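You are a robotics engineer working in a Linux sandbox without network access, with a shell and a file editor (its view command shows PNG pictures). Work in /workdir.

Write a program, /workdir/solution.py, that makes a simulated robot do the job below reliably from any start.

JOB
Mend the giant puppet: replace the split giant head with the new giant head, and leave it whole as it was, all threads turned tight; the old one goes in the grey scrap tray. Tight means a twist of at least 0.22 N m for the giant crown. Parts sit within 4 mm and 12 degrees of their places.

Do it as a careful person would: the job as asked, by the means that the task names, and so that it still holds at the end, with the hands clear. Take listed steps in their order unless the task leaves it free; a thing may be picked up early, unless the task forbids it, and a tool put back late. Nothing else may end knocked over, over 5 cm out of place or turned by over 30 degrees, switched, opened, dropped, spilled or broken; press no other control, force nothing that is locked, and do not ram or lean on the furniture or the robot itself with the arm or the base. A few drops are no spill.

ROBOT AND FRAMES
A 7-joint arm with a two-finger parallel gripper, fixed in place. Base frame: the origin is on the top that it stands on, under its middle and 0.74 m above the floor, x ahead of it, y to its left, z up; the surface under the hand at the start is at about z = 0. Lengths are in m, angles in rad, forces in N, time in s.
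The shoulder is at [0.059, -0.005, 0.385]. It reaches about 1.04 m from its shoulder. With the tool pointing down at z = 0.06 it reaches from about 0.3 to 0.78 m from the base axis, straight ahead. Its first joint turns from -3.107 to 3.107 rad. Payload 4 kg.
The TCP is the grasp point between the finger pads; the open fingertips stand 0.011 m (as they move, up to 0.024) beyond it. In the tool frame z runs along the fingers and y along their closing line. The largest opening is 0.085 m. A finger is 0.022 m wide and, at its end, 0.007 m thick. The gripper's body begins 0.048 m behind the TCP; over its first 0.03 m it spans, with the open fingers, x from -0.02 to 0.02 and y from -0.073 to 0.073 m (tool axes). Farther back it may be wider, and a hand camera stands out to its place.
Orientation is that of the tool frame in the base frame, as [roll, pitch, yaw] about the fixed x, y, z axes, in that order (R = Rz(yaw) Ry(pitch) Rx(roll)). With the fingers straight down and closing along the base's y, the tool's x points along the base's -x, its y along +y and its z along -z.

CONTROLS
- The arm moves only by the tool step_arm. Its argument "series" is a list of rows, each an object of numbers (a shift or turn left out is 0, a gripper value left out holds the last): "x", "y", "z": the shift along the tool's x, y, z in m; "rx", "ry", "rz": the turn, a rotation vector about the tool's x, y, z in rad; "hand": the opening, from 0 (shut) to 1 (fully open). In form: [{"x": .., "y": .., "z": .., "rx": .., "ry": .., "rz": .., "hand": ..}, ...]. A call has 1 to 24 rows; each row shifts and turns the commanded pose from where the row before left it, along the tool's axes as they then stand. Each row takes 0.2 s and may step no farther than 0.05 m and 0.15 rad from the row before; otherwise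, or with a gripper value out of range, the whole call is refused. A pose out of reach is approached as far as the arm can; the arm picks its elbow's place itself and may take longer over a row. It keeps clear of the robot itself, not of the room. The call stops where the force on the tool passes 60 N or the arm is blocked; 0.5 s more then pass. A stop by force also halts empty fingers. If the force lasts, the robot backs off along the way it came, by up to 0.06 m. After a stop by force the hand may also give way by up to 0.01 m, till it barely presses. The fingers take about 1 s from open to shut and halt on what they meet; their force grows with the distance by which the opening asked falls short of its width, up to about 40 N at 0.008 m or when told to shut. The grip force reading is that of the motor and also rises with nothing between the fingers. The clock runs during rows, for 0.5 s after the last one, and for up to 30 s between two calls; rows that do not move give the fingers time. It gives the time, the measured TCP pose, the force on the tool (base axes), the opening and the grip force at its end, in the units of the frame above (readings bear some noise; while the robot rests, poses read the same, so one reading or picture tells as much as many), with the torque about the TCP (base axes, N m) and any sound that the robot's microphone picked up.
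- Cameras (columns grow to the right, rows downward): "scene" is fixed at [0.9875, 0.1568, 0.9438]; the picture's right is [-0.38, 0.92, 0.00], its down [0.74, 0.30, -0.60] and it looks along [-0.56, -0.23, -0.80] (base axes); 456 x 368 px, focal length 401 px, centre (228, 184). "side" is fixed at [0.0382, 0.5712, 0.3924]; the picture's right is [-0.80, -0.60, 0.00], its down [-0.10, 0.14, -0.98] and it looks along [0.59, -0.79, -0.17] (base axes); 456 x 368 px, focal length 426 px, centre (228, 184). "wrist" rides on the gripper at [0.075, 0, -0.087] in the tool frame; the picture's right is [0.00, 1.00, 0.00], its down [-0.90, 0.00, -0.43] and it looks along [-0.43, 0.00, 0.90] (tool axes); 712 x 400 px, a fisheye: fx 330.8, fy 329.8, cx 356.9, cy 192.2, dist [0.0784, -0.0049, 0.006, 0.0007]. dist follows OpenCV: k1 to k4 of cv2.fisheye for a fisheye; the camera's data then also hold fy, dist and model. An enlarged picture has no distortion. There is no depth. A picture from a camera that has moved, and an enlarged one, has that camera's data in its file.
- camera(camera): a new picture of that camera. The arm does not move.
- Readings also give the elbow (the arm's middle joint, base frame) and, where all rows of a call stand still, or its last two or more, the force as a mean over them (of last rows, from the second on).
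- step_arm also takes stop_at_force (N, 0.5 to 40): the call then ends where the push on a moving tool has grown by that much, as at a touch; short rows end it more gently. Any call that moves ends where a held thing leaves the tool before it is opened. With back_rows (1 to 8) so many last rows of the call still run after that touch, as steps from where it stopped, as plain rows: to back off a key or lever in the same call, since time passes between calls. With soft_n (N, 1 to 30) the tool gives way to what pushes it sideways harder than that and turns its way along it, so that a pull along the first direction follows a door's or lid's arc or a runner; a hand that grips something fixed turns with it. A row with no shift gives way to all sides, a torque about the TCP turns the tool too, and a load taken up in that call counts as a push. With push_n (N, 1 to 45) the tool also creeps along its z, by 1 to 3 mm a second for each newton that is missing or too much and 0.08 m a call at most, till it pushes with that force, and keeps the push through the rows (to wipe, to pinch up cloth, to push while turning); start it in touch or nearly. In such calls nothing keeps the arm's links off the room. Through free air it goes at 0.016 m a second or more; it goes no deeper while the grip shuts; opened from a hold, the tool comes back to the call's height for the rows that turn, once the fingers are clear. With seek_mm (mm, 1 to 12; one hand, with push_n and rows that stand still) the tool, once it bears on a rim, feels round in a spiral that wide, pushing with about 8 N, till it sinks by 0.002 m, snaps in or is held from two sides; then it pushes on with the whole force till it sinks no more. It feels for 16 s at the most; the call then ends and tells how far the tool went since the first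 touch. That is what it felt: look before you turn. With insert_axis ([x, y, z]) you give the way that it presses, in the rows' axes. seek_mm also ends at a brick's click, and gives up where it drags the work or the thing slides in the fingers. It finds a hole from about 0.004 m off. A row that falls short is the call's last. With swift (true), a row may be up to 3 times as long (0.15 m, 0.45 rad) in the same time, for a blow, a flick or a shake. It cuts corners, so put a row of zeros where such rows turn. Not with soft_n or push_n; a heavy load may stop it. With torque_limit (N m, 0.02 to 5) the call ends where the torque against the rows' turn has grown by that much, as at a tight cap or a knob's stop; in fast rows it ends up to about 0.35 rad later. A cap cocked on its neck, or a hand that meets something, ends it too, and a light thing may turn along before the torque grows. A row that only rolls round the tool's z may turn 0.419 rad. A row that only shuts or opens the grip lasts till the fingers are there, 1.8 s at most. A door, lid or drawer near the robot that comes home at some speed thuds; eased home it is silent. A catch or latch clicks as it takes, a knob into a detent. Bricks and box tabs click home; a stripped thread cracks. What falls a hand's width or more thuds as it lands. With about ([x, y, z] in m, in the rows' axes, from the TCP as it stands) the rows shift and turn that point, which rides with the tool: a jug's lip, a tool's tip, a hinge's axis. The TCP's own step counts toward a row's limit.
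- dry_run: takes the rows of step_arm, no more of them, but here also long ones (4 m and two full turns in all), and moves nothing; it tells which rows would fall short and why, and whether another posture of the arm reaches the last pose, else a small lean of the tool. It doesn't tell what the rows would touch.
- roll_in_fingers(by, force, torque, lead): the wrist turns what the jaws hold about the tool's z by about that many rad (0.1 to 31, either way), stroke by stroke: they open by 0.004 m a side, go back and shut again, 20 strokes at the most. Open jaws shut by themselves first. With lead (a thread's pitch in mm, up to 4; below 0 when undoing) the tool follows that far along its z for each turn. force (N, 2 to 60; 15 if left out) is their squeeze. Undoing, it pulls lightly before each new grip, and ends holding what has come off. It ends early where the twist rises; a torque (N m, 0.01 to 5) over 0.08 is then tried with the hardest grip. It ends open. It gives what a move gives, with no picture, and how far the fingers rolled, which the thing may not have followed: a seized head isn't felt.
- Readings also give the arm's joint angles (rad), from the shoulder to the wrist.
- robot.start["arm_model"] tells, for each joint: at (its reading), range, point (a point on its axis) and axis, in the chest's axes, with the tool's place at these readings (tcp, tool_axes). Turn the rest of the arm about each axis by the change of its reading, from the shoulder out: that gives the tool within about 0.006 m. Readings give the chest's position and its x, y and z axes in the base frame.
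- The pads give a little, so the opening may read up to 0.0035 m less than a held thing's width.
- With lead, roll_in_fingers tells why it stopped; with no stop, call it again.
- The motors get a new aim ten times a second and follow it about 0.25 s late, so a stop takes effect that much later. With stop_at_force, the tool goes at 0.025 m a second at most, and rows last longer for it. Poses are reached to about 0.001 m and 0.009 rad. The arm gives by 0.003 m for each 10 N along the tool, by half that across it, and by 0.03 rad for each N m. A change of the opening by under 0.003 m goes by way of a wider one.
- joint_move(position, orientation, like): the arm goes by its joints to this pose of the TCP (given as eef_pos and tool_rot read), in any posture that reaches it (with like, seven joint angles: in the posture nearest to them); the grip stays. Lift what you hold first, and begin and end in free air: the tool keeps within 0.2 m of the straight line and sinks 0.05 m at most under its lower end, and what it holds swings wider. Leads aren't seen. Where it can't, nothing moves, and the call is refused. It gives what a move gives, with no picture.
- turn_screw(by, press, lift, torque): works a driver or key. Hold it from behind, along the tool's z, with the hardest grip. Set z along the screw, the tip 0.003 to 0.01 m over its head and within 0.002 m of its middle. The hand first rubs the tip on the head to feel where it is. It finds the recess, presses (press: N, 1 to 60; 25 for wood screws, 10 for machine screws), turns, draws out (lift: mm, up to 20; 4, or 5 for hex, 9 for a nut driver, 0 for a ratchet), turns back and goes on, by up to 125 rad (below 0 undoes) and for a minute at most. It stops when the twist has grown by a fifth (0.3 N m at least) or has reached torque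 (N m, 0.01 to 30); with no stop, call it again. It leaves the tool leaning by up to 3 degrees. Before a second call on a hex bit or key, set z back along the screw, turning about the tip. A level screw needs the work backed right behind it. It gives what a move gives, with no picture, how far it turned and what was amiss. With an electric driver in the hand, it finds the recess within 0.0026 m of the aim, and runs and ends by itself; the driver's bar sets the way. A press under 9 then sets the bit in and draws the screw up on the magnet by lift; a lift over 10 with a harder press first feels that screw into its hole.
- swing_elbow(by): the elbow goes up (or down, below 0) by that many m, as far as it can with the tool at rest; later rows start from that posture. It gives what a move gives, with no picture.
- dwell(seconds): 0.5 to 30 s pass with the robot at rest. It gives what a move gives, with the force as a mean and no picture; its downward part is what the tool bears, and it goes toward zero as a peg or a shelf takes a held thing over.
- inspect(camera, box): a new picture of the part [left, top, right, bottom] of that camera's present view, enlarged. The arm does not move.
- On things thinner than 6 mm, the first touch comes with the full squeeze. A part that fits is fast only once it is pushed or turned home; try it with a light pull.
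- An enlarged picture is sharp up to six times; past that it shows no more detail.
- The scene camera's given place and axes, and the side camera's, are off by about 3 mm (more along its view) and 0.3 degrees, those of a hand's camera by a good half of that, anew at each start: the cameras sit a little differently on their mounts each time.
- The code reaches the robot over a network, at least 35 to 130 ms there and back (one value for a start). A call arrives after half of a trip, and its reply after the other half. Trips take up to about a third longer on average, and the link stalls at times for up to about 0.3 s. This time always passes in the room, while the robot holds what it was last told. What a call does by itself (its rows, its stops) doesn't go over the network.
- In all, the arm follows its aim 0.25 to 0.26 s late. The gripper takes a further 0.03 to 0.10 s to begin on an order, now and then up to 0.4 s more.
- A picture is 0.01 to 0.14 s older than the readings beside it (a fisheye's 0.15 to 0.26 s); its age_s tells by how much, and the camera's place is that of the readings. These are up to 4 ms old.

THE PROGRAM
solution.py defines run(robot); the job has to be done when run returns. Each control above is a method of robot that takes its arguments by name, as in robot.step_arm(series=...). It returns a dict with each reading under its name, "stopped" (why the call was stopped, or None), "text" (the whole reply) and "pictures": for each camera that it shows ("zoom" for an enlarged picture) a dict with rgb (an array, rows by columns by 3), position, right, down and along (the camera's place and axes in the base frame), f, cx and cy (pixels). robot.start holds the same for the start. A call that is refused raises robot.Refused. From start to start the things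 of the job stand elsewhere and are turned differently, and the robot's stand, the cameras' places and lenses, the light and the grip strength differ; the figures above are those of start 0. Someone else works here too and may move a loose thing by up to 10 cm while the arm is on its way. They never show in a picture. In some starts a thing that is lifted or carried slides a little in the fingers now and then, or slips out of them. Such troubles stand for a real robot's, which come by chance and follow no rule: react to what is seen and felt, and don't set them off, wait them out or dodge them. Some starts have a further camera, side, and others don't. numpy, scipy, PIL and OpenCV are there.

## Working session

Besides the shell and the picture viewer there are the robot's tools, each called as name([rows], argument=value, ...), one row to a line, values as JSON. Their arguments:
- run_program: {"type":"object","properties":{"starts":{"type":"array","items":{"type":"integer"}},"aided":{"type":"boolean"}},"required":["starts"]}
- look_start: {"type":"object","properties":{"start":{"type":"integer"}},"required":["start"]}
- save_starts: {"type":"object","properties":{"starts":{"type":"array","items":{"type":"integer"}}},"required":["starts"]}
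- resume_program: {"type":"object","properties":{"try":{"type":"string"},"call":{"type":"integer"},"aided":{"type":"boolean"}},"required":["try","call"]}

Start 0 reads:
clock: 0.0
eef_pos: [0.3621, -0.1015, 0.5078]
tool_rot: [3.142, 0.0, -3.141]
wrist_force: [-0.9, -0.3, -0.1]
ft_torque: [0.0, -0.03, 0.02]
width: 0.0854
gripper_force: 0.1
joint angles: [-0.251, 0.009, 0.079, 1.524, 0.0, 1.609, -2.812]
elbow: [0.0639, -0.0068, 0.8073]
chest position: [-0.0, -0.0003, 0.3847]
chest axes: [[1.0, 0.0002, 0.0], [-0.0002, 1.0, 0.0], [0.0, 0.0, 1.0]]
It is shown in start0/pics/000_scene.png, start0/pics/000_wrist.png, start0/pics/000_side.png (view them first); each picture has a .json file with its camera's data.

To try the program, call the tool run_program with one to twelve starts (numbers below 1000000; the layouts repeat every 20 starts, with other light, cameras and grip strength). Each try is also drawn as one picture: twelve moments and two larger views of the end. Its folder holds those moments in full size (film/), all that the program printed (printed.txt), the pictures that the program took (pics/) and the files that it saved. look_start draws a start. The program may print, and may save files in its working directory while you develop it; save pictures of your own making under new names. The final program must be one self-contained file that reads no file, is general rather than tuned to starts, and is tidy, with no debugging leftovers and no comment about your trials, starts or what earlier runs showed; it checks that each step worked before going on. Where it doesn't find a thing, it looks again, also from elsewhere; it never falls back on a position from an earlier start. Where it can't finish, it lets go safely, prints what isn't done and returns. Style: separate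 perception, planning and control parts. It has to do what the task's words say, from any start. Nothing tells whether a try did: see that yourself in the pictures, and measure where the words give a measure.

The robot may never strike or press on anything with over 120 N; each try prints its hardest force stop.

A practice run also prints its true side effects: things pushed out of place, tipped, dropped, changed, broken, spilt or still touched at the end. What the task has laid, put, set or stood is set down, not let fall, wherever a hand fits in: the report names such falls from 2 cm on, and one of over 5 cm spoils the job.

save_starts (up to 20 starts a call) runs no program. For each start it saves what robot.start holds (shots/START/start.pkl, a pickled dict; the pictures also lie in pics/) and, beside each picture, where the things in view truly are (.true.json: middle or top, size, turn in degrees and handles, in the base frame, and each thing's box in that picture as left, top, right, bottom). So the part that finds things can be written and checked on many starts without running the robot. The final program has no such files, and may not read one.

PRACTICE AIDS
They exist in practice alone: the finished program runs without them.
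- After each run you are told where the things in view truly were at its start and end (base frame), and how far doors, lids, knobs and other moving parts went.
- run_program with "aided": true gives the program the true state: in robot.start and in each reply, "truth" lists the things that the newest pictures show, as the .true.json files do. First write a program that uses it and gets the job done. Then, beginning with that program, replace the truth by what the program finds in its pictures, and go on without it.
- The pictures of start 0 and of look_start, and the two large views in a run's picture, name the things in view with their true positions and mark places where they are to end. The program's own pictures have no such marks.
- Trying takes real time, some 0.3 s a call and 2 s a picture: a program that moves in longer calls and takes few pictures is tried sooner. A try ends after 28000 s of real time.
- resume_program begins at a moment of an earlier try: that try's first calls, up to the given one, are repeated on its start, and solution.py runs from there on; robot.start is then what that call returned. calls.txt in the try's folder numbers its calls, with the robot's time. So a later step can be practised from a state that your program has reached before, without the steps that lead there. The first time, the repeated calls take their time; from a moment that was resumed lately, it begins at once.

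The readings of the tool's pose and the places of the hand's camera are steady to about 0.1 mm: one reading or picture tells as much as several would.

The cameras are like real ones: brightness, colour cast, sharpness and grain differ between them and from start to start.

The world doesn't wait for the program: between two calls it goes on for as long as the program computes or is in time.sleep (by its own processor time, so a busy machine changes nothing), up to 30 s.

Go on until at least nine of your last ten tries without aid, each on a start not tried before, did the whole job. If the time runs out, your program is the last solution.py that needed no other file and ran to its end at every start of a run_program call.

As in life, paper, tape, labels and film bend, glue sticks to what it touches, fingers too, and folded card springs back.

```bash
cd /workdir; ls -laR . | head -50; cat start0/pics/*.json; nproc; python3 -V
```

```text
.:
total 16
drwxr-xr-x  4 agent agent 4096 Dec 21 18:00 .
drwxr-xr-x 22 root  root  4096 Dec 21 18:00 ..
drwxr-xr-x  2 agent agent 4096 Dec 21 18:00 pics
drwxr-xr-x  3 agent agent 4096 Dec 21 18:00 start0

./pics:
total 8
drwxr-xr-x 2 agent agent 4096 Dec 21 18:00 .
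drwxr-xr-x 4 agent agent 4096 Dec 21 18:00 ..

./start0:
total 12
drwxr-xr-x 3 agent agent 4096 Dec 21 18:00 .
drwxr-xr-x 4 agent agent 4096 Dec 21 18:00 ..
drwxr-xr-x 2 agent agent 4096 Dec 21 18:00 pics

./start0/pics:
total 828
drwxr-xr-x 2 agent agent   4096 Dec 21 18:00 .
drwxr-xr-x 3 agent agent   4096 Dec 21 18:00 ..
-rw-r--r-- 1 agent agent    198 Jan  1  1970 000_scene.json
-rw-r--r-- 1 agent agent 264669 Jan  1  1970 000_scene.png
-rw-r--r-- 1 agent agent    199 Jan  1  1970 000_side.json
-rw-r--r-- 1 agent agent 208746 Jan  1  1970 000_side.png
-rw-r--r-- 1 agent agent    270 Jan  1  1970 000_wrist.json
-rw-r--r-- 1 agent agent 348561 Jan  1  1970 000_wrist.png
{"position": [0.9875, 0.1568, 0.9438], "right": [-0.3802, 0.9249, 0.0], "down": [0.7382, 0.3034, -0.6025], "along": [-0.5573, -0.2291, -0.7981], "f": 400.7, "cx": 228.0, "cy": 184.0, "age_s": 0.044}{"position": [0.0382, 0.5712, 0.3924], "right": [-0.8024, -0.5968, 0.0], "down": [-0.1038, 0.1395, -0.9848], "along": [0.5878, -0.7901, -0.1739], "f": 426.2, "cx": 228.0, "cy": 184.0, "age_s": 0.036}{"position": [0.287, -0.1013, 0.5945], "right": [-0.0011, 1.0, -0.0008], "down": [0.903, 0.0013, 0.4296], "along": [0.4296, -0.0003, -0.903], "f": 330.8, "cx": 356.9, "cy": 192.2, "fy": 329.8, "dist": [0.0784, -0.0049, 0.006, 0.0007], "model": "fisheye", "age_s": 0.252}2
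Python 3.13.15
```

View /workdir/start0/pics/000_scene.png

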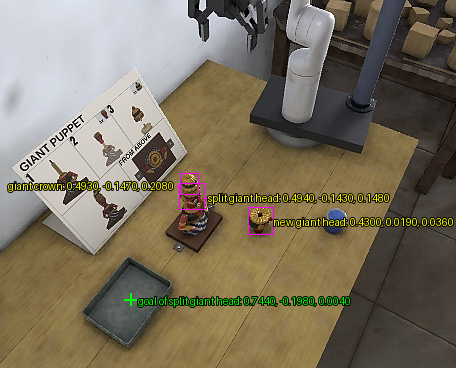

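View /workdir/start0/pics/000_wrist.png

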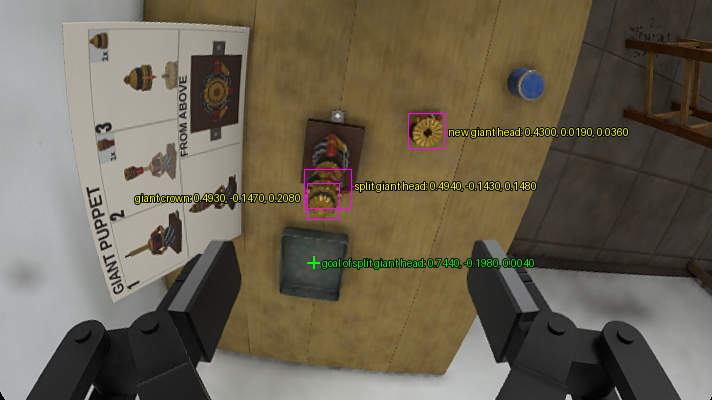

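View /workdir/start0/pics/000_side.png

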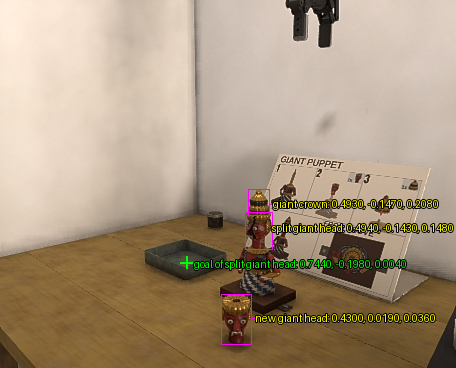

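save_starts(starts=[0,1,2,3,4,5,6,7,8,9,10,11,12,13,14,15,16,17,18,19])

```text
shots/0: start.pkl, pics/000_scene.true.json, pics/000_wrist.true.json, pics/000_side.true.json
shots/1: start.pkl, pics/000_scene.true.json, pics/000_wrist.true.json, pics/000_side.true.json
shots/2: start.pkl, pics/000_scene.true.json, pics/000_wrist.true.json, pics/000_side.true.json
shots/3: start.pkl, pics/000_scene.true.json, pics/000_wrist.true.json, pics/000_side.true.json
shots/4: start.pkl, pics/000_scene.true.json, pics/000_wrist.true.json, pics/000_side.true.json
shots/5: start.pkl, pics/000_scene.true.json, pics/000_wrist.true.json, pics/000_side.true.json
shots/6: start.pkl, pics/000_scene.true.json, pics/000_wrist.true.json, pics/000_side.true.json
shots/7: start.pkl, pics/000_scene.true.json, pics/000_wrist.true.json, pics/000_side.true.json
shots/8: start.pkl, pics/000_scene.true.json, pics/000_wrist.true.json, pics/000_side.true.json
shots/9: start.pkl, pics/000_scene.true.json, pics/000_wrist.true.json, pics/000_side.true.json
shots/10: start.pkl, pics/000_scene.true.json, pics/000_wrist.true.json, pics/000_side.true.json
shots/11: start.pkl, pics/000_scene.true.json, pics/000_wrist.true.json, pics/000_side.true.json
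shots/12: start.pkl, pics/000_scene.true.json, pics/000_wrist.true.json, pics/000_side.true.json
shots/13: start.pkl, pics/000_scene.true.json, pics/000_wrist.true.json, pics/000_side.true.json
shots/14: start.pkl, pics/000_scene.true.json, pics/000_wrist.true.json, pics/000_side.true.json
shots/15: start.pkl, pics/000_scene.true.json, pics/000_wrist.true.json, pics/000_side.true.json
shots/16: start.pkl, pics/000_scene.true.json, pics/000_wrist.true.json, pics/000_side.true.json
shots/17: start.pkl, pics/000_scene.true.json, pics/000_wrist.true.json, pics/000_side.true.json
shots/18: start.pkl, pics/000_scene.true.json, pics/000_wrist.true.json, pics/000_side.true.json
shots/19: start.pkl, pics/000_scene.true.json, pics/000_wrist.true.json, pics/000_side.true.json
```

```bash
cd /workdir; ls -R shots | head -40; cat shots/0/pics/*.true.json; python3 -c "
import pickle
d=pickle.load(open('shots/0/start.pkl','rb'))
for k,v in d.items():
    if k!='pictures': print(k,':',v)
for k,v in d['pictures'].items(): print(k,{a:(b if a!='rgb' else b.shape) for a,b in v.items()})
"; pip list 2>/dev/null
```

```text
shots:
0
1
10
11
12
13
14
15
16
17
18
19
2
3
4
5
6
7
8
9

shots/0:
pics
start.pkl

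shots/0/pics:
000_scene.json
000_scene.png
000_scene.true.json
000_side.json
000_side.png
000_side.true.json
000_wrist.json
000_wrist.png
000_wrist.true.json

shots/1:
pics
start.pkl
{"time_s": 0.0, "things": [{"name": "new giant head", "centre": [0.43, 0.019, 0.036], "size": [0.052, 0.068, 0.072], "yaw": -143.0, "tilt": 0, "foot_top_z": [0.0, 0.072], "box": [248, 207, 273, 234]}, {"name": "giant crown", "centre": [0.493, -0.147, 0.208], "size": [0.044, 0.044, 0.048], "yaw": 171.0, "tilt": 0, "foot_top_z": [0.184, 0.232], "box": [180, 173, 198, 194]}, {"name": "split giant head", "centre": [0.494, -0.143, 0.148], "size": [0.052, 0.068, 0.072], "yaw": 171.0, "tilt": 0, "foot_top_z": [0.112, 0.184], "box": [179, 183, 204, 209]}, {"name": "grey scrap tray", "top": [0.744, -0.198, 0.004], "size": [0.156, 0.126], "yaw": 171.0}]}{"time_s": 0.0, "things": [{"name": "new giant head", "centre": [0.43, 0.019, 0.036], "size": [0.052, 0.068, 0.072], "yaw": -143.0, "tilt": 0, "foot_top_z": [0.0, 0.072], "box": [221, 294, 251, 344]}, {"name": "giant crown", "centre": [0.493, -0.147, 0.208], "size": [0.044, 0.044, 0.048], "yaw": 171.0, "tilt": 0, "foot_top_z": [0.184, 0.232], "box": [248, 189, 269, 215]}, {"name": "split giant head", "centre": [0.494, -0.143, 0.148], "size": [0.052, 0.068, 0.072], "yaw": 171.0, "tilt": 0, "foot_top_z": [0.112, 0.184], "box": [245, 212, 272, 249]}, {"name": "grey scrap tray", "top": [0.744, -0.198, 0.004], "size": [0.156, 0.126], "yaw": 171.0}]}{"time_s": 0.0, "things": [{"name": "new giant head", "centre": [0.43, 0.019, 0.036], "size": [0.052, 0.068, 0.072], "yaw": -143.0, "tilt": 0, "foot_top_z": [0.0, 0.072], "box": [408, 113, 444, 148]}, {"name": "giant crown", "centre": [0.493, -0.147, 0.208], "size": [0.044, 0.044, 0.048], "yaw": 171.0, "tilt": 0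, "foot_top_z": [0.184, 0.232], "box": [307, 183, 339, 219]}, {"name": "split giant head", "centre": [0.494, -0.143, 0.148], "size": [0.052, 0.068, 0.072], "yaw": 171.0, "tilt": 0, "foot_top_z": [0.112, 0.184], "box": [304, 169, 351, 208]}, {"name": "grey scrap tray", "top": [0.744, -0.198, 0.004], "size": [0.156, 0.126], "yaw": 171.0}]}stopped : None
text : clock: 0.0
eef_pos: [0.3621, -0.1015, 0.5078]
tool_rot: [3.142, 0.0, -3.141]
wrist_force: [-0.9, -0.3, -0.1]
ft_torque: [0.0, -0.03, 0.02]
width: 0.0854
gripper_force: 0.1
joint angles: [-0.251, 0.009, 0.079, 1.524, 0.0, 1.609, -2.812]
elbow: [0.0639, -0.0068, 0.8073]
chest position: [-0.0, -0.0003, 0.3847]
chest axes: [[1.0, 0.0002, 0.0], [-0.0002, 1.0, 0.0], [0.0, 0.0, 1.0]]
clock : 0.0
eef_pos : [0.3621, -0.1015, 0.5078]
tool_rot : [3.142, 0.0, -3.141]
wrist_force : [-0.9, -0.3, -0.1]
ft_torque : [0.0, -0.03, 0.02]
width : 0.0854
gripper_force : 0.1
joint angles : [-0.251, 0.009, 0.079, 1.524, 0.0, 1.609, -2.812]
elbow : [0.0639, -0.0068, 0.8073]
chest position : [-0.0, -0.0003, 0.3847]
chest axes : [[1.0, 0.0002, 0.0], [-0.0002, 1.0, 0.0], [0.0, 0.0, 1.0]]
arm_model : {'at': [-0.25063, 0.00908, 0.07889, 1.52402, -0.0007, 1.60867, -2.8119], 'range': [[-3.05433, 3.05433], [-2.19911, 2.19911], [-3.05433, 3.05433], [0.03491, 2.53073], [-3.05433, 3.05433], [-2.04204, 2.04204], [-3.05433, 3.05433]], 'point': [[0.06, 0.0, -0.1283], [0.0587, -0.0052, 0.0], [0.0589, -0.0119, 0.2104], [0.0628, -0.0063, 0.4208], [0.262, -0.0677, 0.4287], [0.3622, -0.1017, 0.4327], [0.3622, -0.1016, 0.2652]], 'axis': [[0.0, 0.0, 1.0], [0.248, 0.9688, 0.0], [-0.0087, 0.0022, -1.0], [0.3236, 0.9462, -0.0007], [-0.9455, 0.3233, -0.0378], [0.3236, 0.9462, 0.0001], [0.0, -0.0001, 1.0]], 'slides': [False, False, False, False, False, False, False],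 'tcp': [0.3622, -0.1015, 0.1232], 'tool_axes': [[-1.0, -0.0002, 0.0], [-0.0002, 1.0, 0.0001], [0.0, 0.0001, -1.0]]}
scene {'position': array([0.9875, 0.1568, 0.9438]), 'right': array([-0.3802,  0.9249,  0.    ]), 'down': array([ 0.7382,  0.3034, -0.6025]), 'along': array([-0.5573, -0.2291, -0.7981]), 'f': 400.7, 'cx': 228.0, 'cy': 184.0, 'age_s': 0.044, 'rgb': (368, 456, 3)}
wrist {'position': array([ 0.287 , -0.1013,  0.5945]), 'right': array([-1.1e-03,  1.0e+00, -8.0e-04]), 'down': array([0.903 , 0.0013, 0.4296]), 'along': array([ 4.296e-01, -3.000e-04, -9.030e-01]), 'f': 330.8, 'cx': 356.9, 'cy': 192.2, 'fy': 329.8, 'dist': array([ 0.0784, -0.0049,  0.006 ,  0.0007]), 'model': 'fisheye', 'age_s': 0.252, 'rgb': (400, 712, 3)}
side {'position': array([0.0382, 0.5712, 0.3924]), 'right': array([-0.8024, -0.5968,  0.    ]), 'down': array([-0.1038,  0.1395, -0.9848]), 'along': array([ 0.5878, -0.7901, -0.1739]), 'f': 426.2, 'cx': 228.0, 'cy': 184.0, 'age_s': 0.036, 'rgb': (368, 456, 3)}
```

```bash
cd /workdir; mkdir -p dev; cat > dev/ov.py <<'E'
import pickle,json,numpy as np,cv2
rows=[]
for cam in ['scene','wrist','side']:
    ims=[]
    for s in range(20):
        d=pickle.load(open(f'shots/{s}/start.pkl','rb'))
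        p=d['pictures'][cam]
        im=p['rgb'][...,::-1].copy()
        cv2.putText(im,str(s),(5,20),0,.7,(0,255,255),2)
        ims.append(im)
        if cam=='scene':
            t={x['name']:x for x in json.load(open(f'shots/{s}/pics/000_scene.true.json'))['things']}
            print(s,d['eef_pos'],d['tool_rot'],p['position'],p['f'],p['rgb'].shape)
            for k,x in t.items(): print('    ',k,x.get('centre',x.get('top')),x['size'],x['yaw'],x.get('foot_top_z'))
    H=max(i.shape[0] for i in ims);W=max(i.shape[1] for i in ims)
    ims=[cv2.copyMakeBorder(i,0,H-i.shape[0],0,W-i.shape[1],0) for i in ims]
    n=4 if cam!='wrist' else 3
    while len(ims)%n: ims.append(ims[0]*0)
    cv2.imwrite(f'dev/ov_{cam}.png',np.vstack([np.hstack(ims[i:i+n]) for i in range(0,len(ims),n)]))
E
python3 dev/ov.py; python3 -m pip list 2>/dev/null; python3 -c "import cv2,scipy;print(cv2.__version__,scipy.__version__)"; which gcc g++
```

```text
0 [0.3621, -0.1015, 0.5078] [3.142, 0.0, -3.141] [0.9875 0.1568 0.9438] 400.7 (368, 456, 3)
     new giant head [0.43, 0.019, 0.036] [0.052, 0.068, 0.072] -143.0 [0.0, 0.072]
     giant crown [0.493, -0.147, 0.208] [0.044, 0.044, 0.048] 171.0 [0.184, 0.232]
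     split giant head [0.494, -0.143, 0.148] [0.052, 0.068, 0.072] 171.0 [0.112, 0.184]
     grey scrap tray [0.744, -0.198, 0.004] [0.156, 0.126] 171.0 None
1 [0.4751, 0.0029, 0.4078] [-3.141, 0.001, 3.142] [0.1097 0.4433 0.6805] 448.8 (368, 456, 3)
     new giant head [0.279, -0.204, 0.036] [0.052, 0.068, 0.072] 142.0 [0.0, 0.072]
     giant crown [0.493, -0.217, 0.208] [0.044, 0.044, 0.048] 171.0 [0.184, 0.232]
     split giant head [0.494, -0.214, 0.148] [0.052, 0.068, 0.072] 171.0 [0.112, 0.184]
     grey scrap tray [0.737, -0.223, 0.004] [0.156, 0.126] 148.0 None
     blue paint tin [0.347, 0.131, 0.025] [0.054, 0.054, 0.05] 175.0 [0.0, 0.05]
2 [0.361, 0.1068, 0.4661] [3.141, 0.002, 3.141] [0.0144 0.3672 0.741 ] 446.0 (368, 456, 3)
     new giant head [0.268, -0.159, 0.036] [0.052, 0.068, 0.072] -30.0 [0.0, 0.072]
     giant crown [0.422, -0.217, 0.208] [0.044, 0.044, 0.048] 171.0 [0.184, 0.232]
     split giant head [0.423, -0.214, 0.148] [0.052, 0.068, 0.072] 171.0 [0.112, 0.184]
     grey scrap tray [0.684, -0.196, 0.004] [0.156, 0.126] 166.0 None
     blue paint tin [0.276, 0.131, 0.025] [0.054, 0.054, 0.05] 175.0 [0.0, 0.05]
3 [-0.0991, -0.3631, 0.4328] [-3.142, 0.0, 3.141] [0.155  0.258  0.8139] 430.4 (368, 456, 3)
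     new giant head [0.136, -0.23, 0.036] [0.052, 0.068, 0.072] -153.0 [0.0, 0.072]
     giant crown [0.145, -0.452, 0.208] [0.044, 0.044, 0.048] 126.0 [0.184, 0.232]
     split giant head [0.148, -0.45, 0.148] [0.052, 0.068, 0.072] 126.0 [0.112, 0.184]
     grey scrap tray [0.259, -0.682, 0.004] [0.156, 0.126] 131.0 None
     giant leaflet [-0.074, -0.609, 0.133] [0.42, 0.193, 0.265] 126.0 [0.0, 0.265]
4 [0.5072, -0.0312, 0.4377] [3.141, 0.0, -3.141] [0.1017 0.3597 0.7218] 479.8 (368, 456, 3)
     new giant head [0.528, -0.082, 0.036] [0.052, 0.068, 0.072] 121.0 [0.0, 0.072]
     giant crown [0.493, -0.217, 0.208] [0.044, 0.044, 0.048] 171.0 [0.184, 0.232]
     split giant head [0.494, -0.214, 0.148] [0.052, 0.068, 0.072] 171.0 [0.112, 0.184]
     grey scrap tray [0.71, -0.19, 0.004] [0.156, 0.126] -150.0 None
5 [0.3751, -0.0332, 0.4989] [3.141, 0.0, 3.141] [0.0513 0.2316 0.7239] 472.4 (368, 456, 3)
     new giant head [0.564, -0.124, 0.036] [0.052, 0.068, 0.072] 160.0 [0.0, 0.072]
     giant crown [0.493, -0.288, 0.208] [0.044, 0.044, 0.048] 171.0 [0.184, 0.232]
     split giant head [0.494, -0.284, 0.148] [0.052, 0.068, 0.072] 171.0 [0.112, 0.184]
     grey scrap tray [0.745, -0.338, 0.004] [0.156, 0.126] -176.0 None
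6 [0.1574, -0.3914, 0.4993] [-3.142, 0.0, -3.141] [1.0243 0.1773 0.7728] 360.8 (368, 456, 3)
     new giant head [0.252, -0.141, 0.036] [0.052, 0.068, 0.072] 122.0 [0.0, 0.072]
     giant crown [0.422, -0.359, 0.208] [0.044, 0.044, 0.048] 171.0 [0.184, 0.232]
     split giant head [0.423, -0.355, 0.148] [0.052, 0.068, 0.072] 171.0 [0.112, 0.184]
     grey scrap tray [0.696, -0.3, 0.004] [0.156, 0.126] 138.0 None
7 [0.1834, -0.3287, 0.4871] [-3.141, 0.0, -3.141] [ 1.0493 -0.0419  0.9437] 376.7 (368, 456, 3)
     new giant head [0.549, -0.232, 0.036] [0.052, 0.068, 0.072] -10.0 [0.0, 0.072]
     giant crown [0.493, -0.359, 0.208] [0.044, 0.044, 0.048] 171.0 [0.184, 0.232]
     split giant head [0.494, -0.355, 0.148] [0.052, 0.068, 0.072] 171.0 [0.112, 0.184]
     grey scrap tray [0.746, -0.416, 0.004] [0.156, 0.126] -167.0 None
8 [0.2801, -0.3199, 0.4213] [-3.141, 0.0, 3.142] [ 0.8801 -0.5201  0.8207] 383.9 (368, 456, 3)
     new giant head [0.082, -0.245, 0.036] [0.052, 0.068, 0.072] 66.0 [0.0, 0.072]
     giant crown [0.145, -0.452, 0.208] [0.044, 0.044, 0.048] 126.0 [0.184, 0.232]
     split giant head [0.148, -0.45, 0.148] [0.052, 0.068, 0.072] 126.0 [0.112, 0.184]
     grey scrap tray [0.374, -0.607, 0.004] [0.156, 0.126] 95.0 None
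9 [0.2684, -0.3734, 0.4551] [3.142, 0.0, -3.142] [0.9045 0.1745 0.9255] 370.7 (368, 456, 3)
     new giant head [0.323, -0.123, 0.036] [0.052, 0.068, 0.072] 100.0 [0.0, 0.072]
     giant crown [0.422, -0.217, 0.208] [0.044, 0.044, 0.048] 171.0 [0.184, 0.232]
     split giant head [0.423, -0.214, 0.148] [0.052, 0.068, 0.072] 171.0 [0.112, 0.184]
     grey scrap tray [0.648, -0.131, 0.004] [0.156, 0.126] -173.0 None
     giant leaflet [0.379, -0.482, 0.133] [0.42, 0.193, 0.265] 171.0 [0.0, 0.265]
10 [0.4234, -0.0213, 0.4214] [3.141, 0.002, 3.141] [0.0245 0.3672 0.7049] 495.8 (368, 456, 3)
     new giant head [0.368, -0.113, 0.036] [0.052, 0.068, 0.072] 35.0 [0.0, 0.072]
     giant crown [0.493, -0.217, 0.208] [0.044, 0.044, 0.048] 171.0 [0.184, 0.232]
     split giant head [0.494, -0.214, 0.148] [0.052, 0.068, 0.072] 171.0 [0.112, 0.184]
     grey scrap tray [0.773, -0.182, 0.004] [0.156, 0.126] -169.0 None
     blue paint tin [0.347, 0.131, 0.025] [0.054, 0.054, 0.05] 175.0 [0.0, 0.05]
11 [0.2246, -0.3016, 0.4893] [-3.142, 0.0, 3.142] [0.9875 0.178  0.8156] 358.3 (368, 456, 3)
     new giant head [0.205, -0.205, 0.036] [0.052, 0.068, 0.072] 32.0 [0.0, 0.072]
     giant crown [0.387, -0.253, 0.208] [0.044, 0.044, 0.048] 171.0 [0.184, 0.232]
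     split giant head [0.388, -0.249, 0.148] [0.052, 0.068, 0.072] 171.0 [0.112, 0.184]
     grey scrap tray [0.677, -0.225, 0.004] [0.156, 0.126] -160.0 None
12 [0.424, -0.1779, 0.4748] [-3.142, 0.0, -3.141] [-0.0014  0.3236  0.7893] 441.2 (368, 456, 3)
     new giant head [0.206, -0.187, 0.036] [0.052, 0.068, 0.072] -159.0 [0.0, 0.072]
     giant crown [0.422, -0.217, 0.208] [0.044, 0.044, 0.048] 171.0 [0.184, 0.232]
     split giant head [0.423, -0.214, 0.148] [0.052, 0.068, 0.072] 171.0 [0.112, 0.184]
     grey scrap tray [0.682, -0.24, 0.004] [0.156, 0.126] 154.0 None
13 [0.4597, -0.0111, 0.4562] [3.141, 0.002, 3.141] [0.0915 0.3809 0.841 ] 489.7 (368, 456, 3)
     new giant head [0.25, -0.185, 0.036] [0.052, 0.068, 0.072] 71.0 [0.0, 0.072]
     giant crown [0.422, -0.217, 0.208] [0.044, 0.044, 0.048] 171.0 [0.184, 0.232]
     split giant head [0.423, -0.214, 0.148] [0.052, 0.068, 0.072] 171.0 [0.112, 0.184]
     grey scrap tray [0.655, -0.126, 0.004] [0.156, 0.126] 136.0 None
14 [0.3358, -0.3208, 0.4598] [3.141, 0.0, -3.141] [ 0.9476 -0.0635  0.9249] 433.0 (368, 456, 3)
     new giant head [0.4, -0.161, 0.036] [0.052, 0.068, 0.072] -105.0 [0.0, 0.072]
     giant crown [0.387, -0.323, 0.208] [0.044, 0.044, 0.048] 171.0 [0.184, 0.232]
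     split giant head [0.388, -0.32, 0.148] [0.052, 0.068, 0.072] 171.0 [0.112, 0.184]
     grey scrap tray [0.602, -0.223, 0.004] [0.156, 0.126] 149.0 None
15 [0.3686, -0.2741, 0.5087] [3.141, 0.0, 3.142] [-0.2588  0.0395  0.7554] 425.3 (368, 456, 3)
     new giant head [0.122, -0.235, 0.036] [0.052, 0.068, 0.072] -142.0 [0.0, 0.072]
     giant crown [0.195, -0.402, 0.208] [0.044, 0.044, 0.048] 126.0 [0.184, 0.232]
     split giant head [0.198, -0.4, 0.148] [0.052, 0.068, 0.072] 126.0 [0.112, 0.184]
     grey scrap tray [0.386, -0.592, 0.004] [0.156, 0.126] 123.0 None
16 [0.429, -0.1654, 0.4521] [-3.141, 0.0, 3.142] [0.9373 0.1902 0.8277] 499.5 (368, 456, 3)
     new giant head [0.197, -0.203, 0.036] [0.052, 0.068, 0.072] -37.0 [0.0, 0.072]
     giant crown [0.387, -0.182, 0.208] [0.044, 0.044, 0.048] 171.0 [0.184, 0.232]
     split giant head [0.388, -0.178, 0.148] [0.052, 0.068, 0.072] 171.0 [0.112, 0.184]
     grey scrap tray [0.607, -0.219, 0.004] [0.156, 0.126] -172.0 None
17 [0.4596, 0.0139, 0.4162] [-3.142, 0.0, 3.142] [-0.0995  0.4096  0.6766] 427.8 (368, 456, 3)
     new giant head [0.303, -0.025, 0.036] [0.052, 0.068, 0.072] -74.0 [0.0, 0.072]
     giant crown [0.458, -0.111, 0.208] [0.044, 0.044, 0.048] 171.0 [0.184, 0.232]
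     split giant head [0.458, -0.108, 0.148] [0.052, 0.068, 0.072] 171.0 [0.112, 0.184]
     grey scrap tray [0.689, -0.059, 0.004] [0.156, 0.126] 172.0 None
18 [0.4576, -0.0446, 0.4081] [-3.141, 0.0, 3.141] [0.038  0.1024 0.9507] 505.5 (368, 456, 3)
     new giant head [0.24, -0.169, 0.036] [0.052, 0.068, 0.072] 139.0 [0.0, 0.072]
     giant crown [0.422, -0.217, 0.208] [0.044, 0.044, 0.048] 171.0 [0.184, 0.232]
     split giant head [0.423, -0.214, 0.148] [0.052, 0.068, 0.072] 171.0 [0.112, 0.184]
     grey scrap tray [0.646, -0.266, 0.004] [0.156, 0.126] -153.0 None
19 [0.2522, -0.3844, 0.417] [3.142, 0.0, -3.141] [0.9974 0.1217 0.8094] 418.1 (368, 456, 3)
     new giant head [0.265, -0.175, 0.036] [0.052, 0.068, 0.072] -180.0 [0.0, 0.072]
     giant crown [0.387, -0.253, 0.208] [0.044, 0.044, 0.048] 171.0 [0.184, 0.232]
     split giant head [0.388, -0.249, 0.148] [0.052, 0.068, 0.072] 171.0 [0.112, 0.184]
     grey scrap tray [0.639, -0.35, 0.004] [0.156, 0.126] 162.0 None
     giant leaflet [0.344, -0.518, 0.133] [0.42, 0.193, 0.265] 171.0 [0.0, 0.265]
4.12.0 1.16.1which: no gcc in (/usr/local/sbin:/usr/local/bin:/usr/sbin:/usr/bin:/sbin:/bin)
which: no g++ in (/usr/local/sbin:/usr/local/bin:/usr/sbin:/usr/bin:/sbin:/bin)
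```

View /workdir/dev/ov_scene.png

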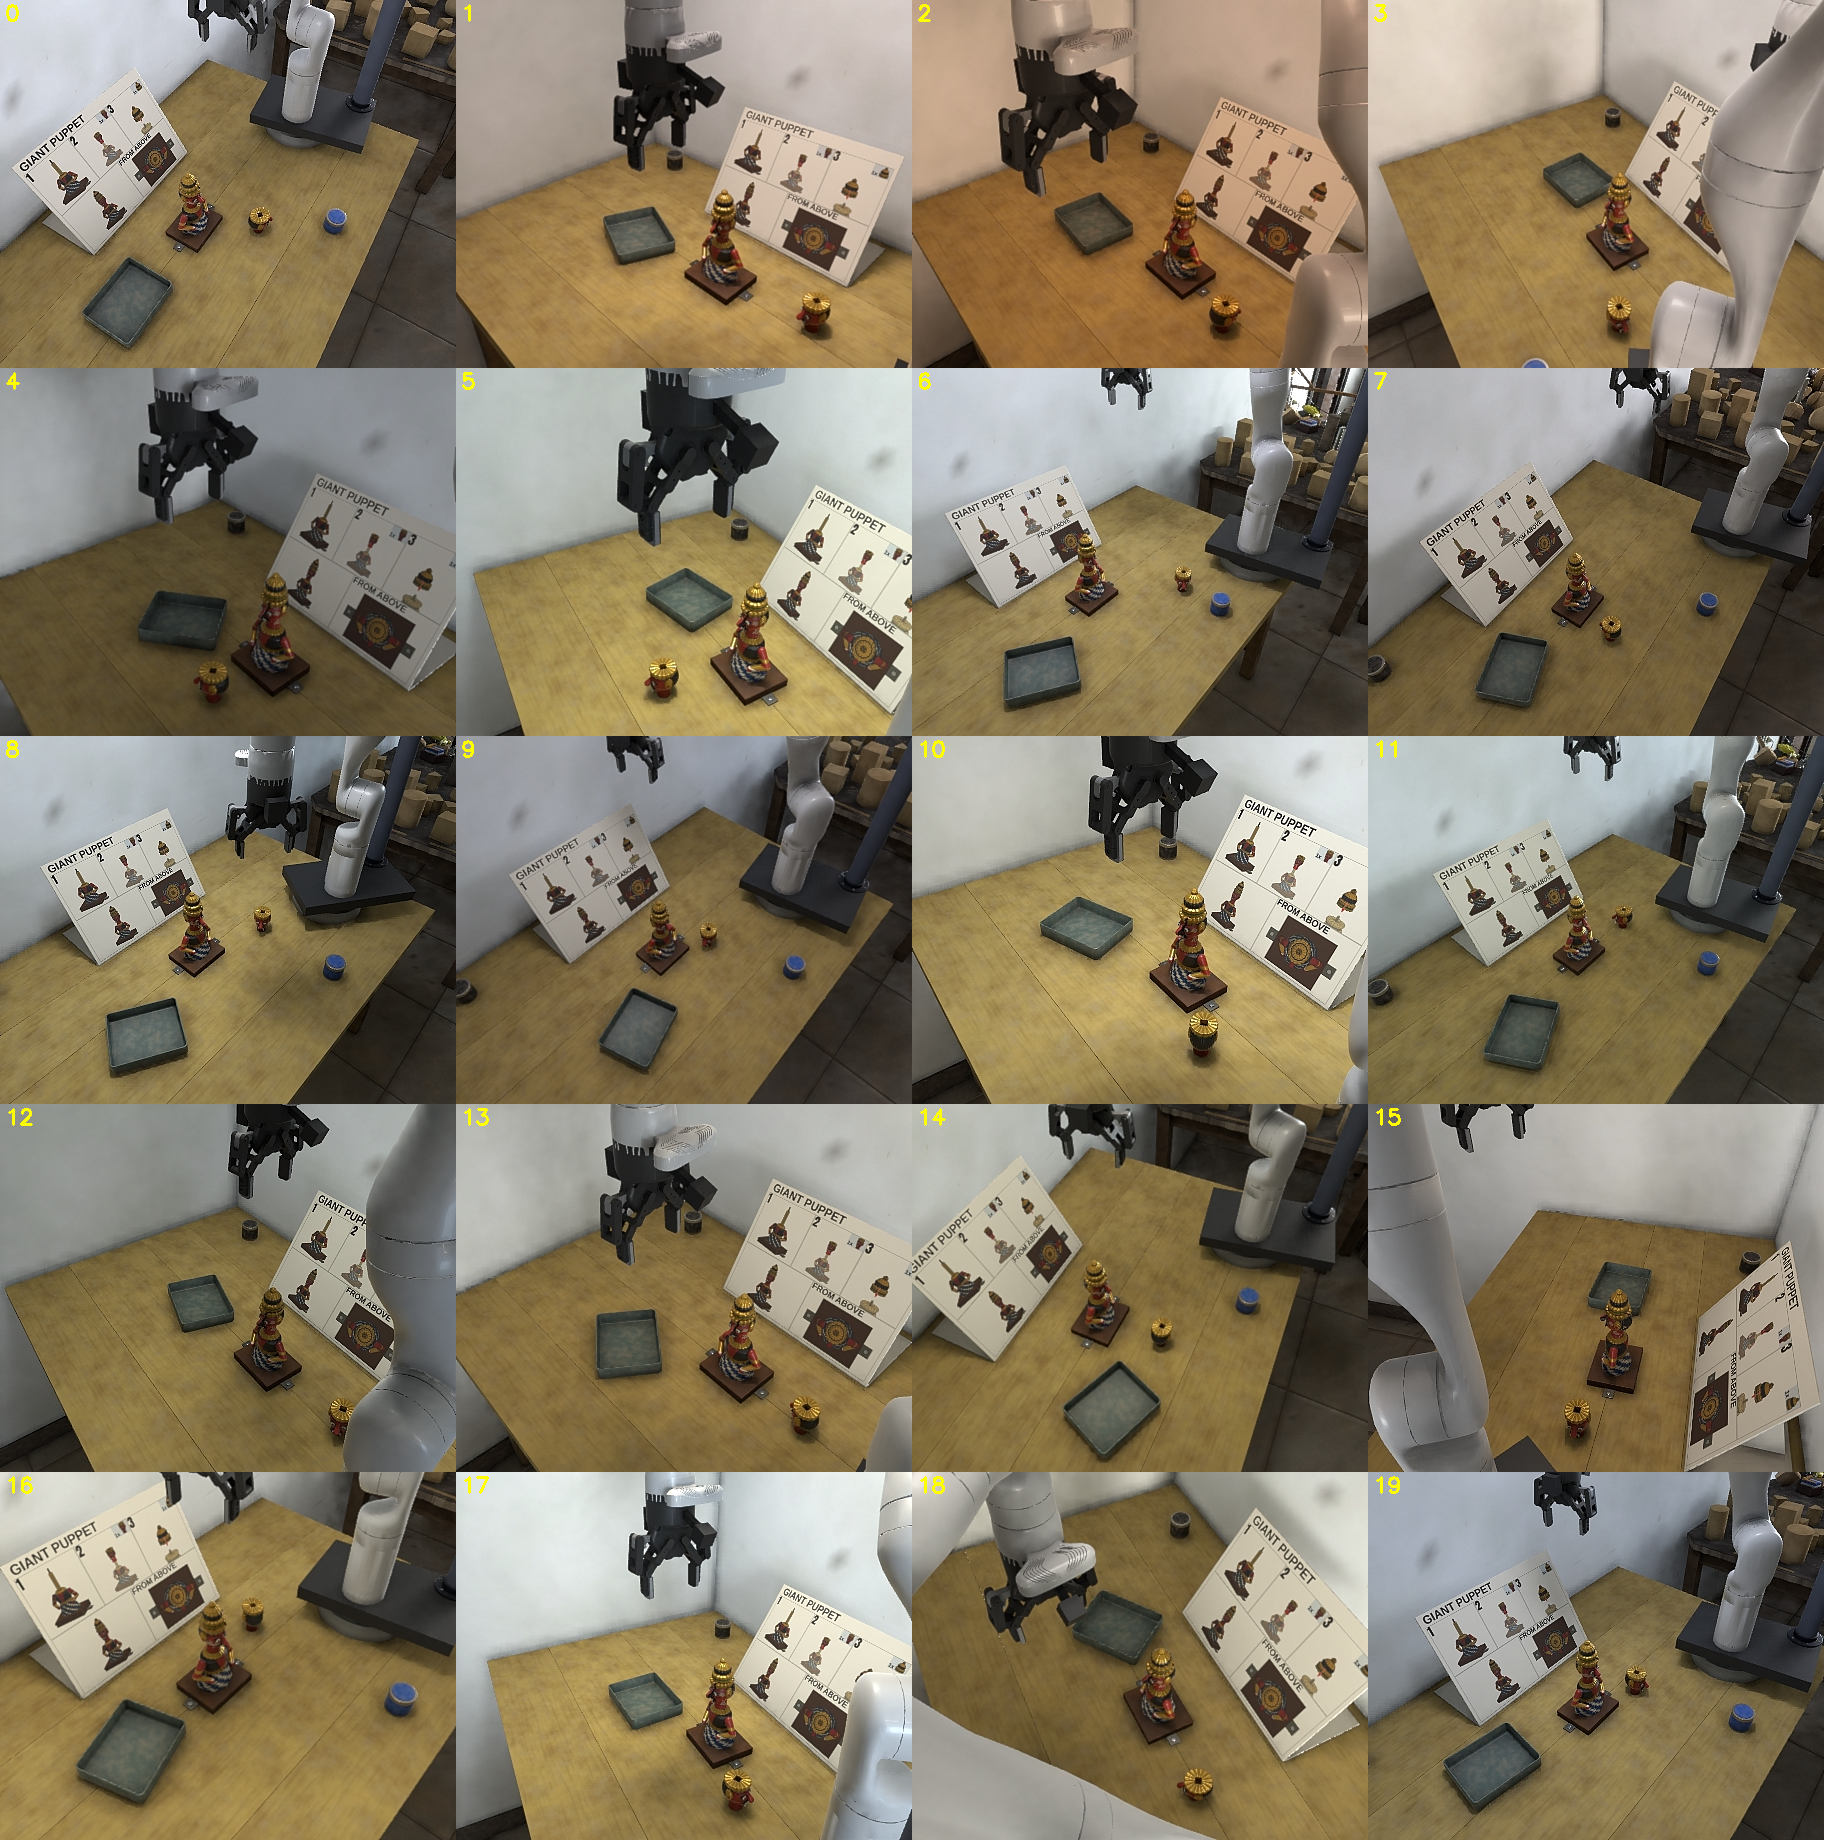

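View /workdir/dev/ov_wrist.png

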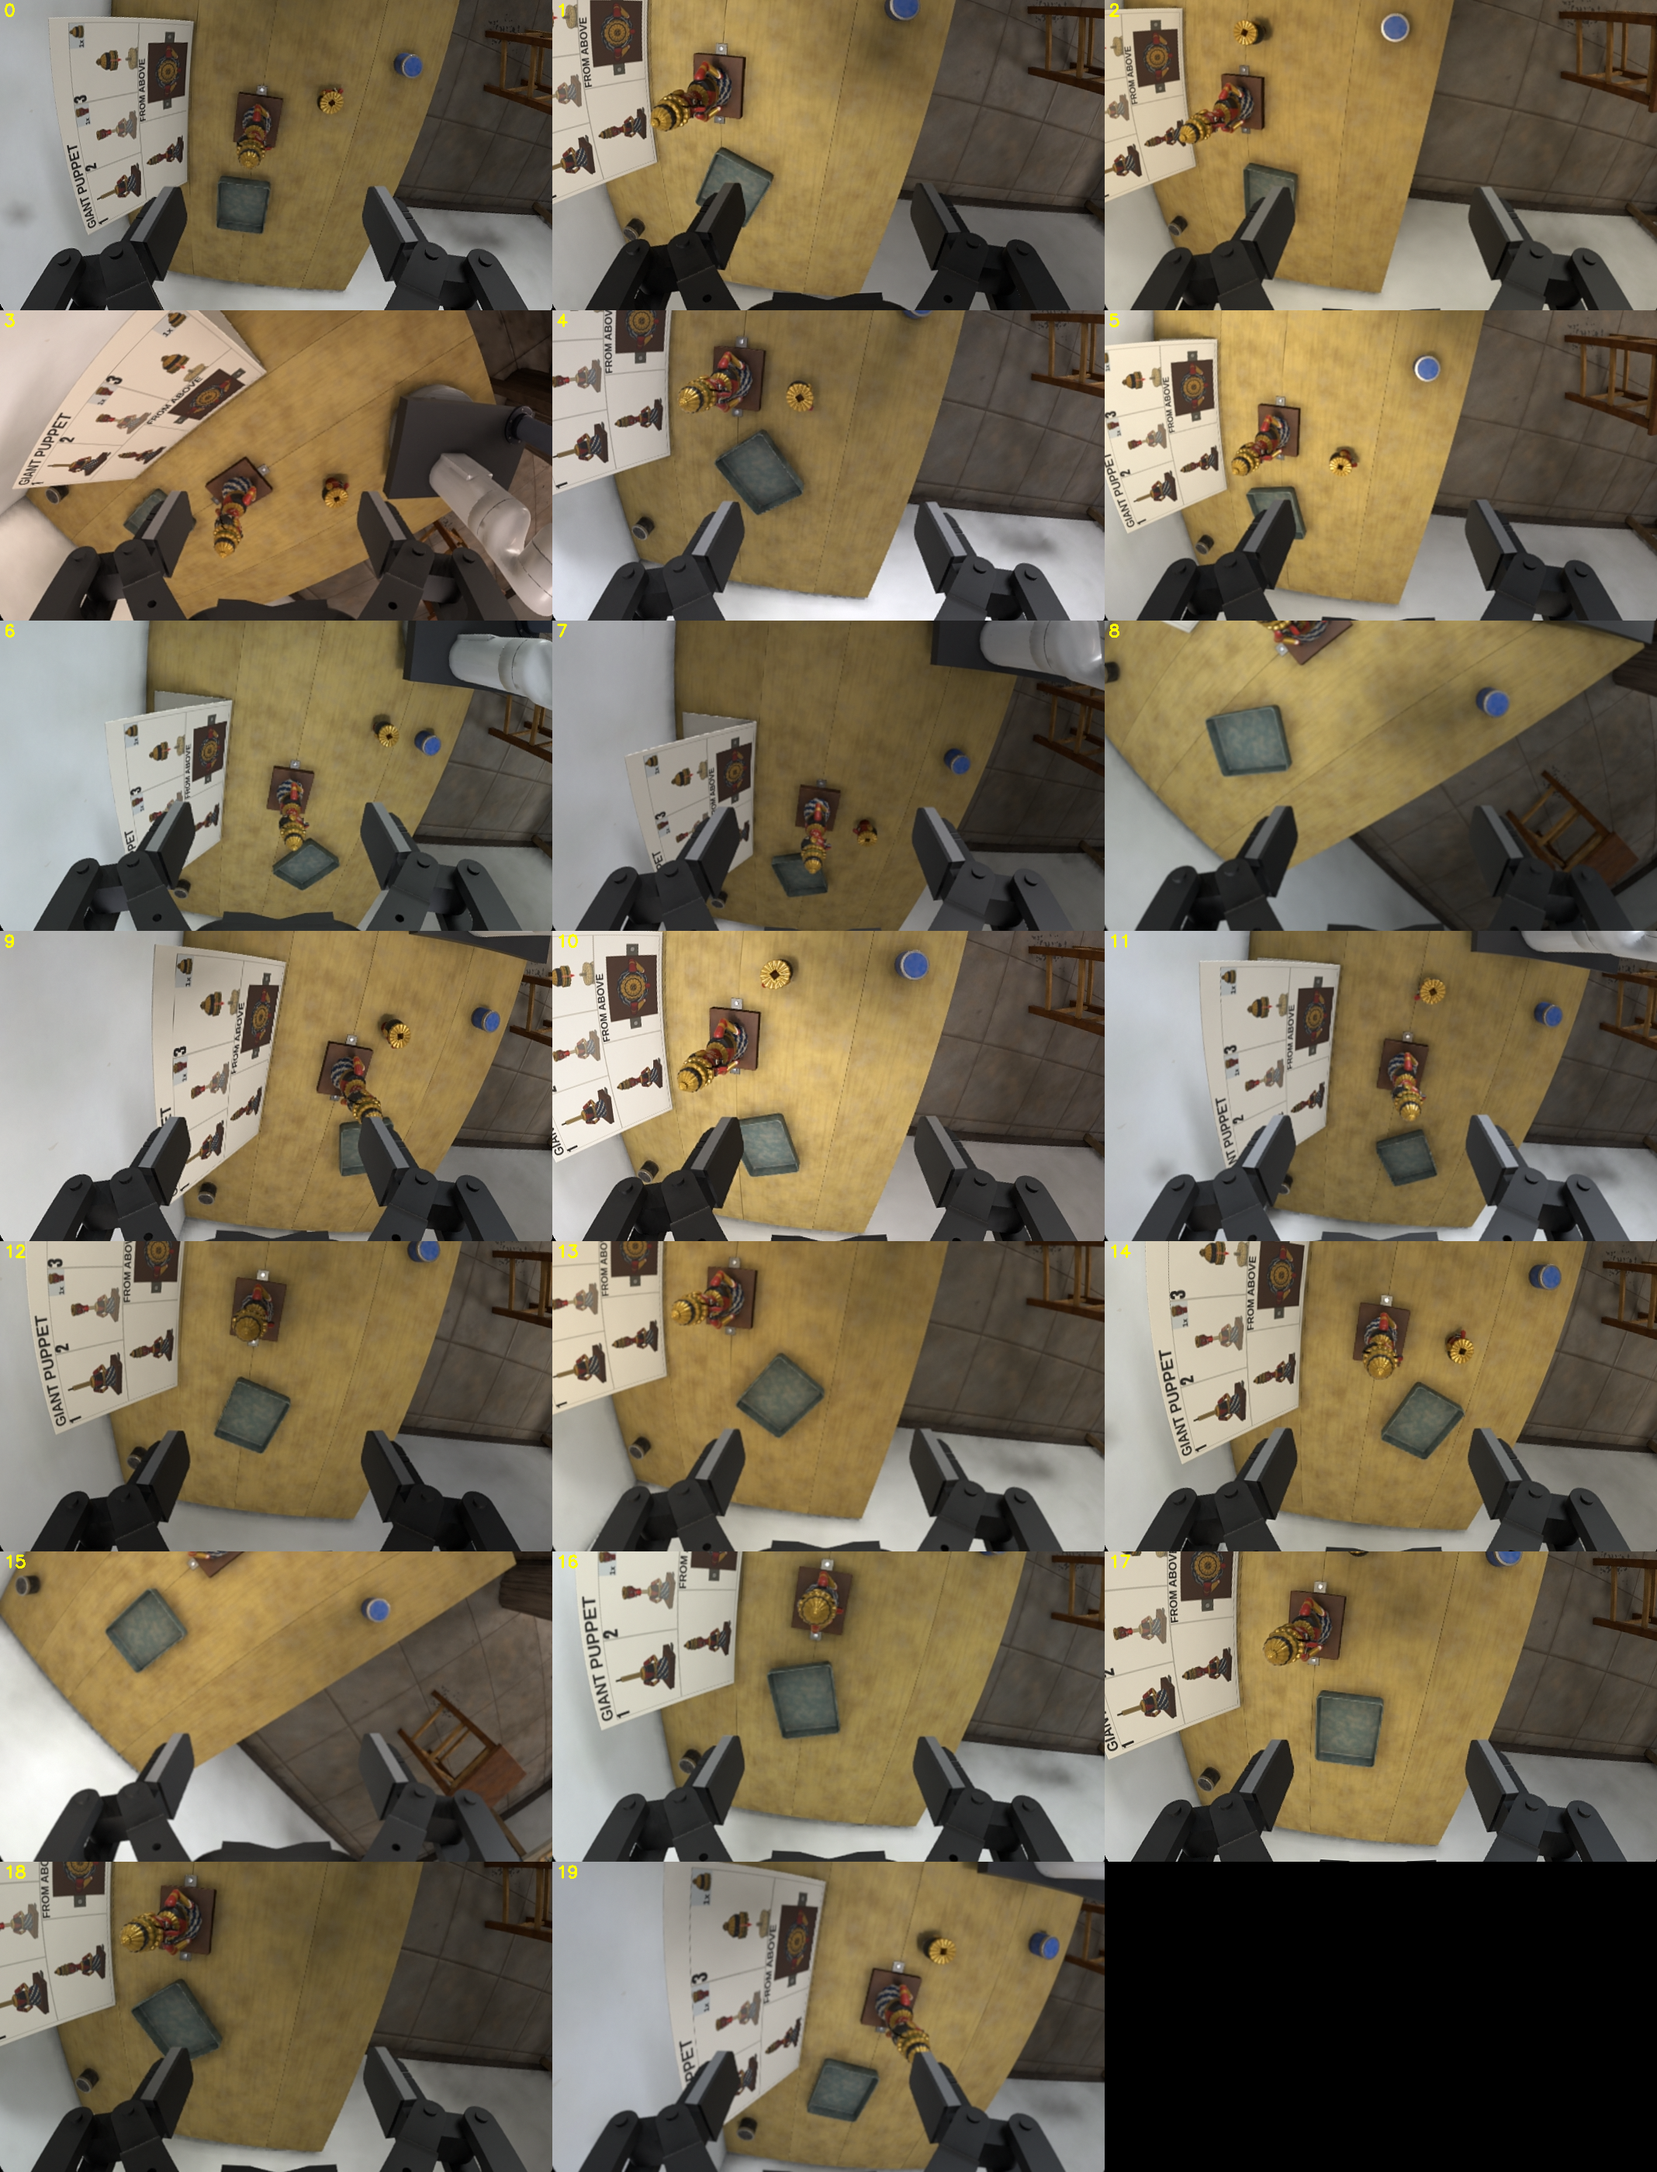

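```bash
cd /workdir; cat > dev/base.py <<'E'
import numpy as np, cv2, pickle
from scipy.spatial.transform import Rotation as Rot

def down(yaw, lean=0.0):
    """tool pointing down; yaw = heading of the tool's x (camera side)"""
    R = Rot.from_euler('z', yaw).as_matrix() @ np.diag([1., -1., -1.])
    return R @ Rot.from_euler('y', lean).as_matrix()

class Arm:
    def __init__(s, robot):
        s.r = robot; s.last = robot.start; s.n=0
    @property
    def p(s): return np.array(s.last['eef_pos'])
    @property
    def R(s): return Rot.from_euler('xyz', s.last['tool_rot']).as_matrix()
    def call(s, name, quiet=False, **kw):
        o = getattr(s.r, name)(**kw)
        if 'eef_pos' in o: s.last = o
        s.n+=1
        if not quiet:
            print(s.n, name, {k:v for k,v in kw.items() if k!='series'}, 'rows', len(kw.get('series',[])))
            print('    ', ' | '.join(l for l in o['text'].split('\n') if not l.startswith(('chest','elbow','truth')))[:900])
        return o
    def rows(s, p, R, step=0.04, turn=0.14, hand=None):
        p0, R0 = s.p, s.R
        rv = Rot.from_matrix(R0.T @ R).as_rotvec()
        n = max(1, int(np.ceil(max(np.linalg.norm(p-p0)/step, np.linalg.norm(rv)/turn))))
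        out=[]
        for i in range(n):
            Ri = R0 @ Rot.from_rotvec(rv*i/n).as_matrix()
            d = Ri.T @ (np.array(p)-p0)/n
            row = dict(zip(['x','y','z','rx','ry','rz'], map(float, list(d)+list(rv/n))))
            if hand is not None: row['hand']=hand
            out.append(row)
        return out
    def go(s, p, R=None, step=0.04, turn=0.14, hand=None, **kw):
        R = s.R if R is None else R
        rows = s.rows(np.array(p,float), R, step, turn, hand)
        for i in range(0,len(rows),24):
            o = s.call('step_arm', series=rows[i:i+24], **kw)
            if o['stopped']: break
        return o
    def hand(s, h, n=1):
        return s.call('step_arm', series=[{'hand':h}]*n)
def truth(o): return {t['name']:t for t in o.get('truth',[])}
E
cat dev/base.py > solution.py; cat >> solution.py <<'E'
def run(robot):
    a = Arm(robot)
    print(robot.start['truth'])
    T = truth(robot.start)
    a.call('inspect', camera='side', box=[265,150,435,305])
    a.call('inspect', camera='side', box=[225,180,305,260])
    a.call('inspect', camera='side', box=[200,280,275,350])
    c = np.array(T['giant crown']['centre'])
    # leaflet
    a.go([c[0]-0.03,c[1]-0.0,0.36], down(np.radians(81), 0.0))
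    o=a.call('camera',camera='wrist')
    print(o.keys())
    a.call('inspect', camera='wrist', box=[200,100,520,330])
    a.go([c[0],c[1],0.30], down(np.radians(81), 0.0))
    a.call('camera',camera='wrist')
    a.call('inspect', camera='wrist', box=[280,130,440,290])
    a.go([c[0],c[1],0.30], down(np.radians(171), 0.0))
    a.call('camera',camera='wrist')
    a.call('inspect', camera='wrist', box=[280,130,440,290])
    h = np.array(T['new giant head']['centre'])
    a.go([h[0],h[1],0.30], down(np.radians(171), 0.0))
    a.go([h[0],h[1],0.13], down(np.radians(171), 0.0))
    a.call('camera',camera='wrist')
    a.call('inspect', camera='wrist', box=[280,130,440,290])
E
```

```text
(no output)
```

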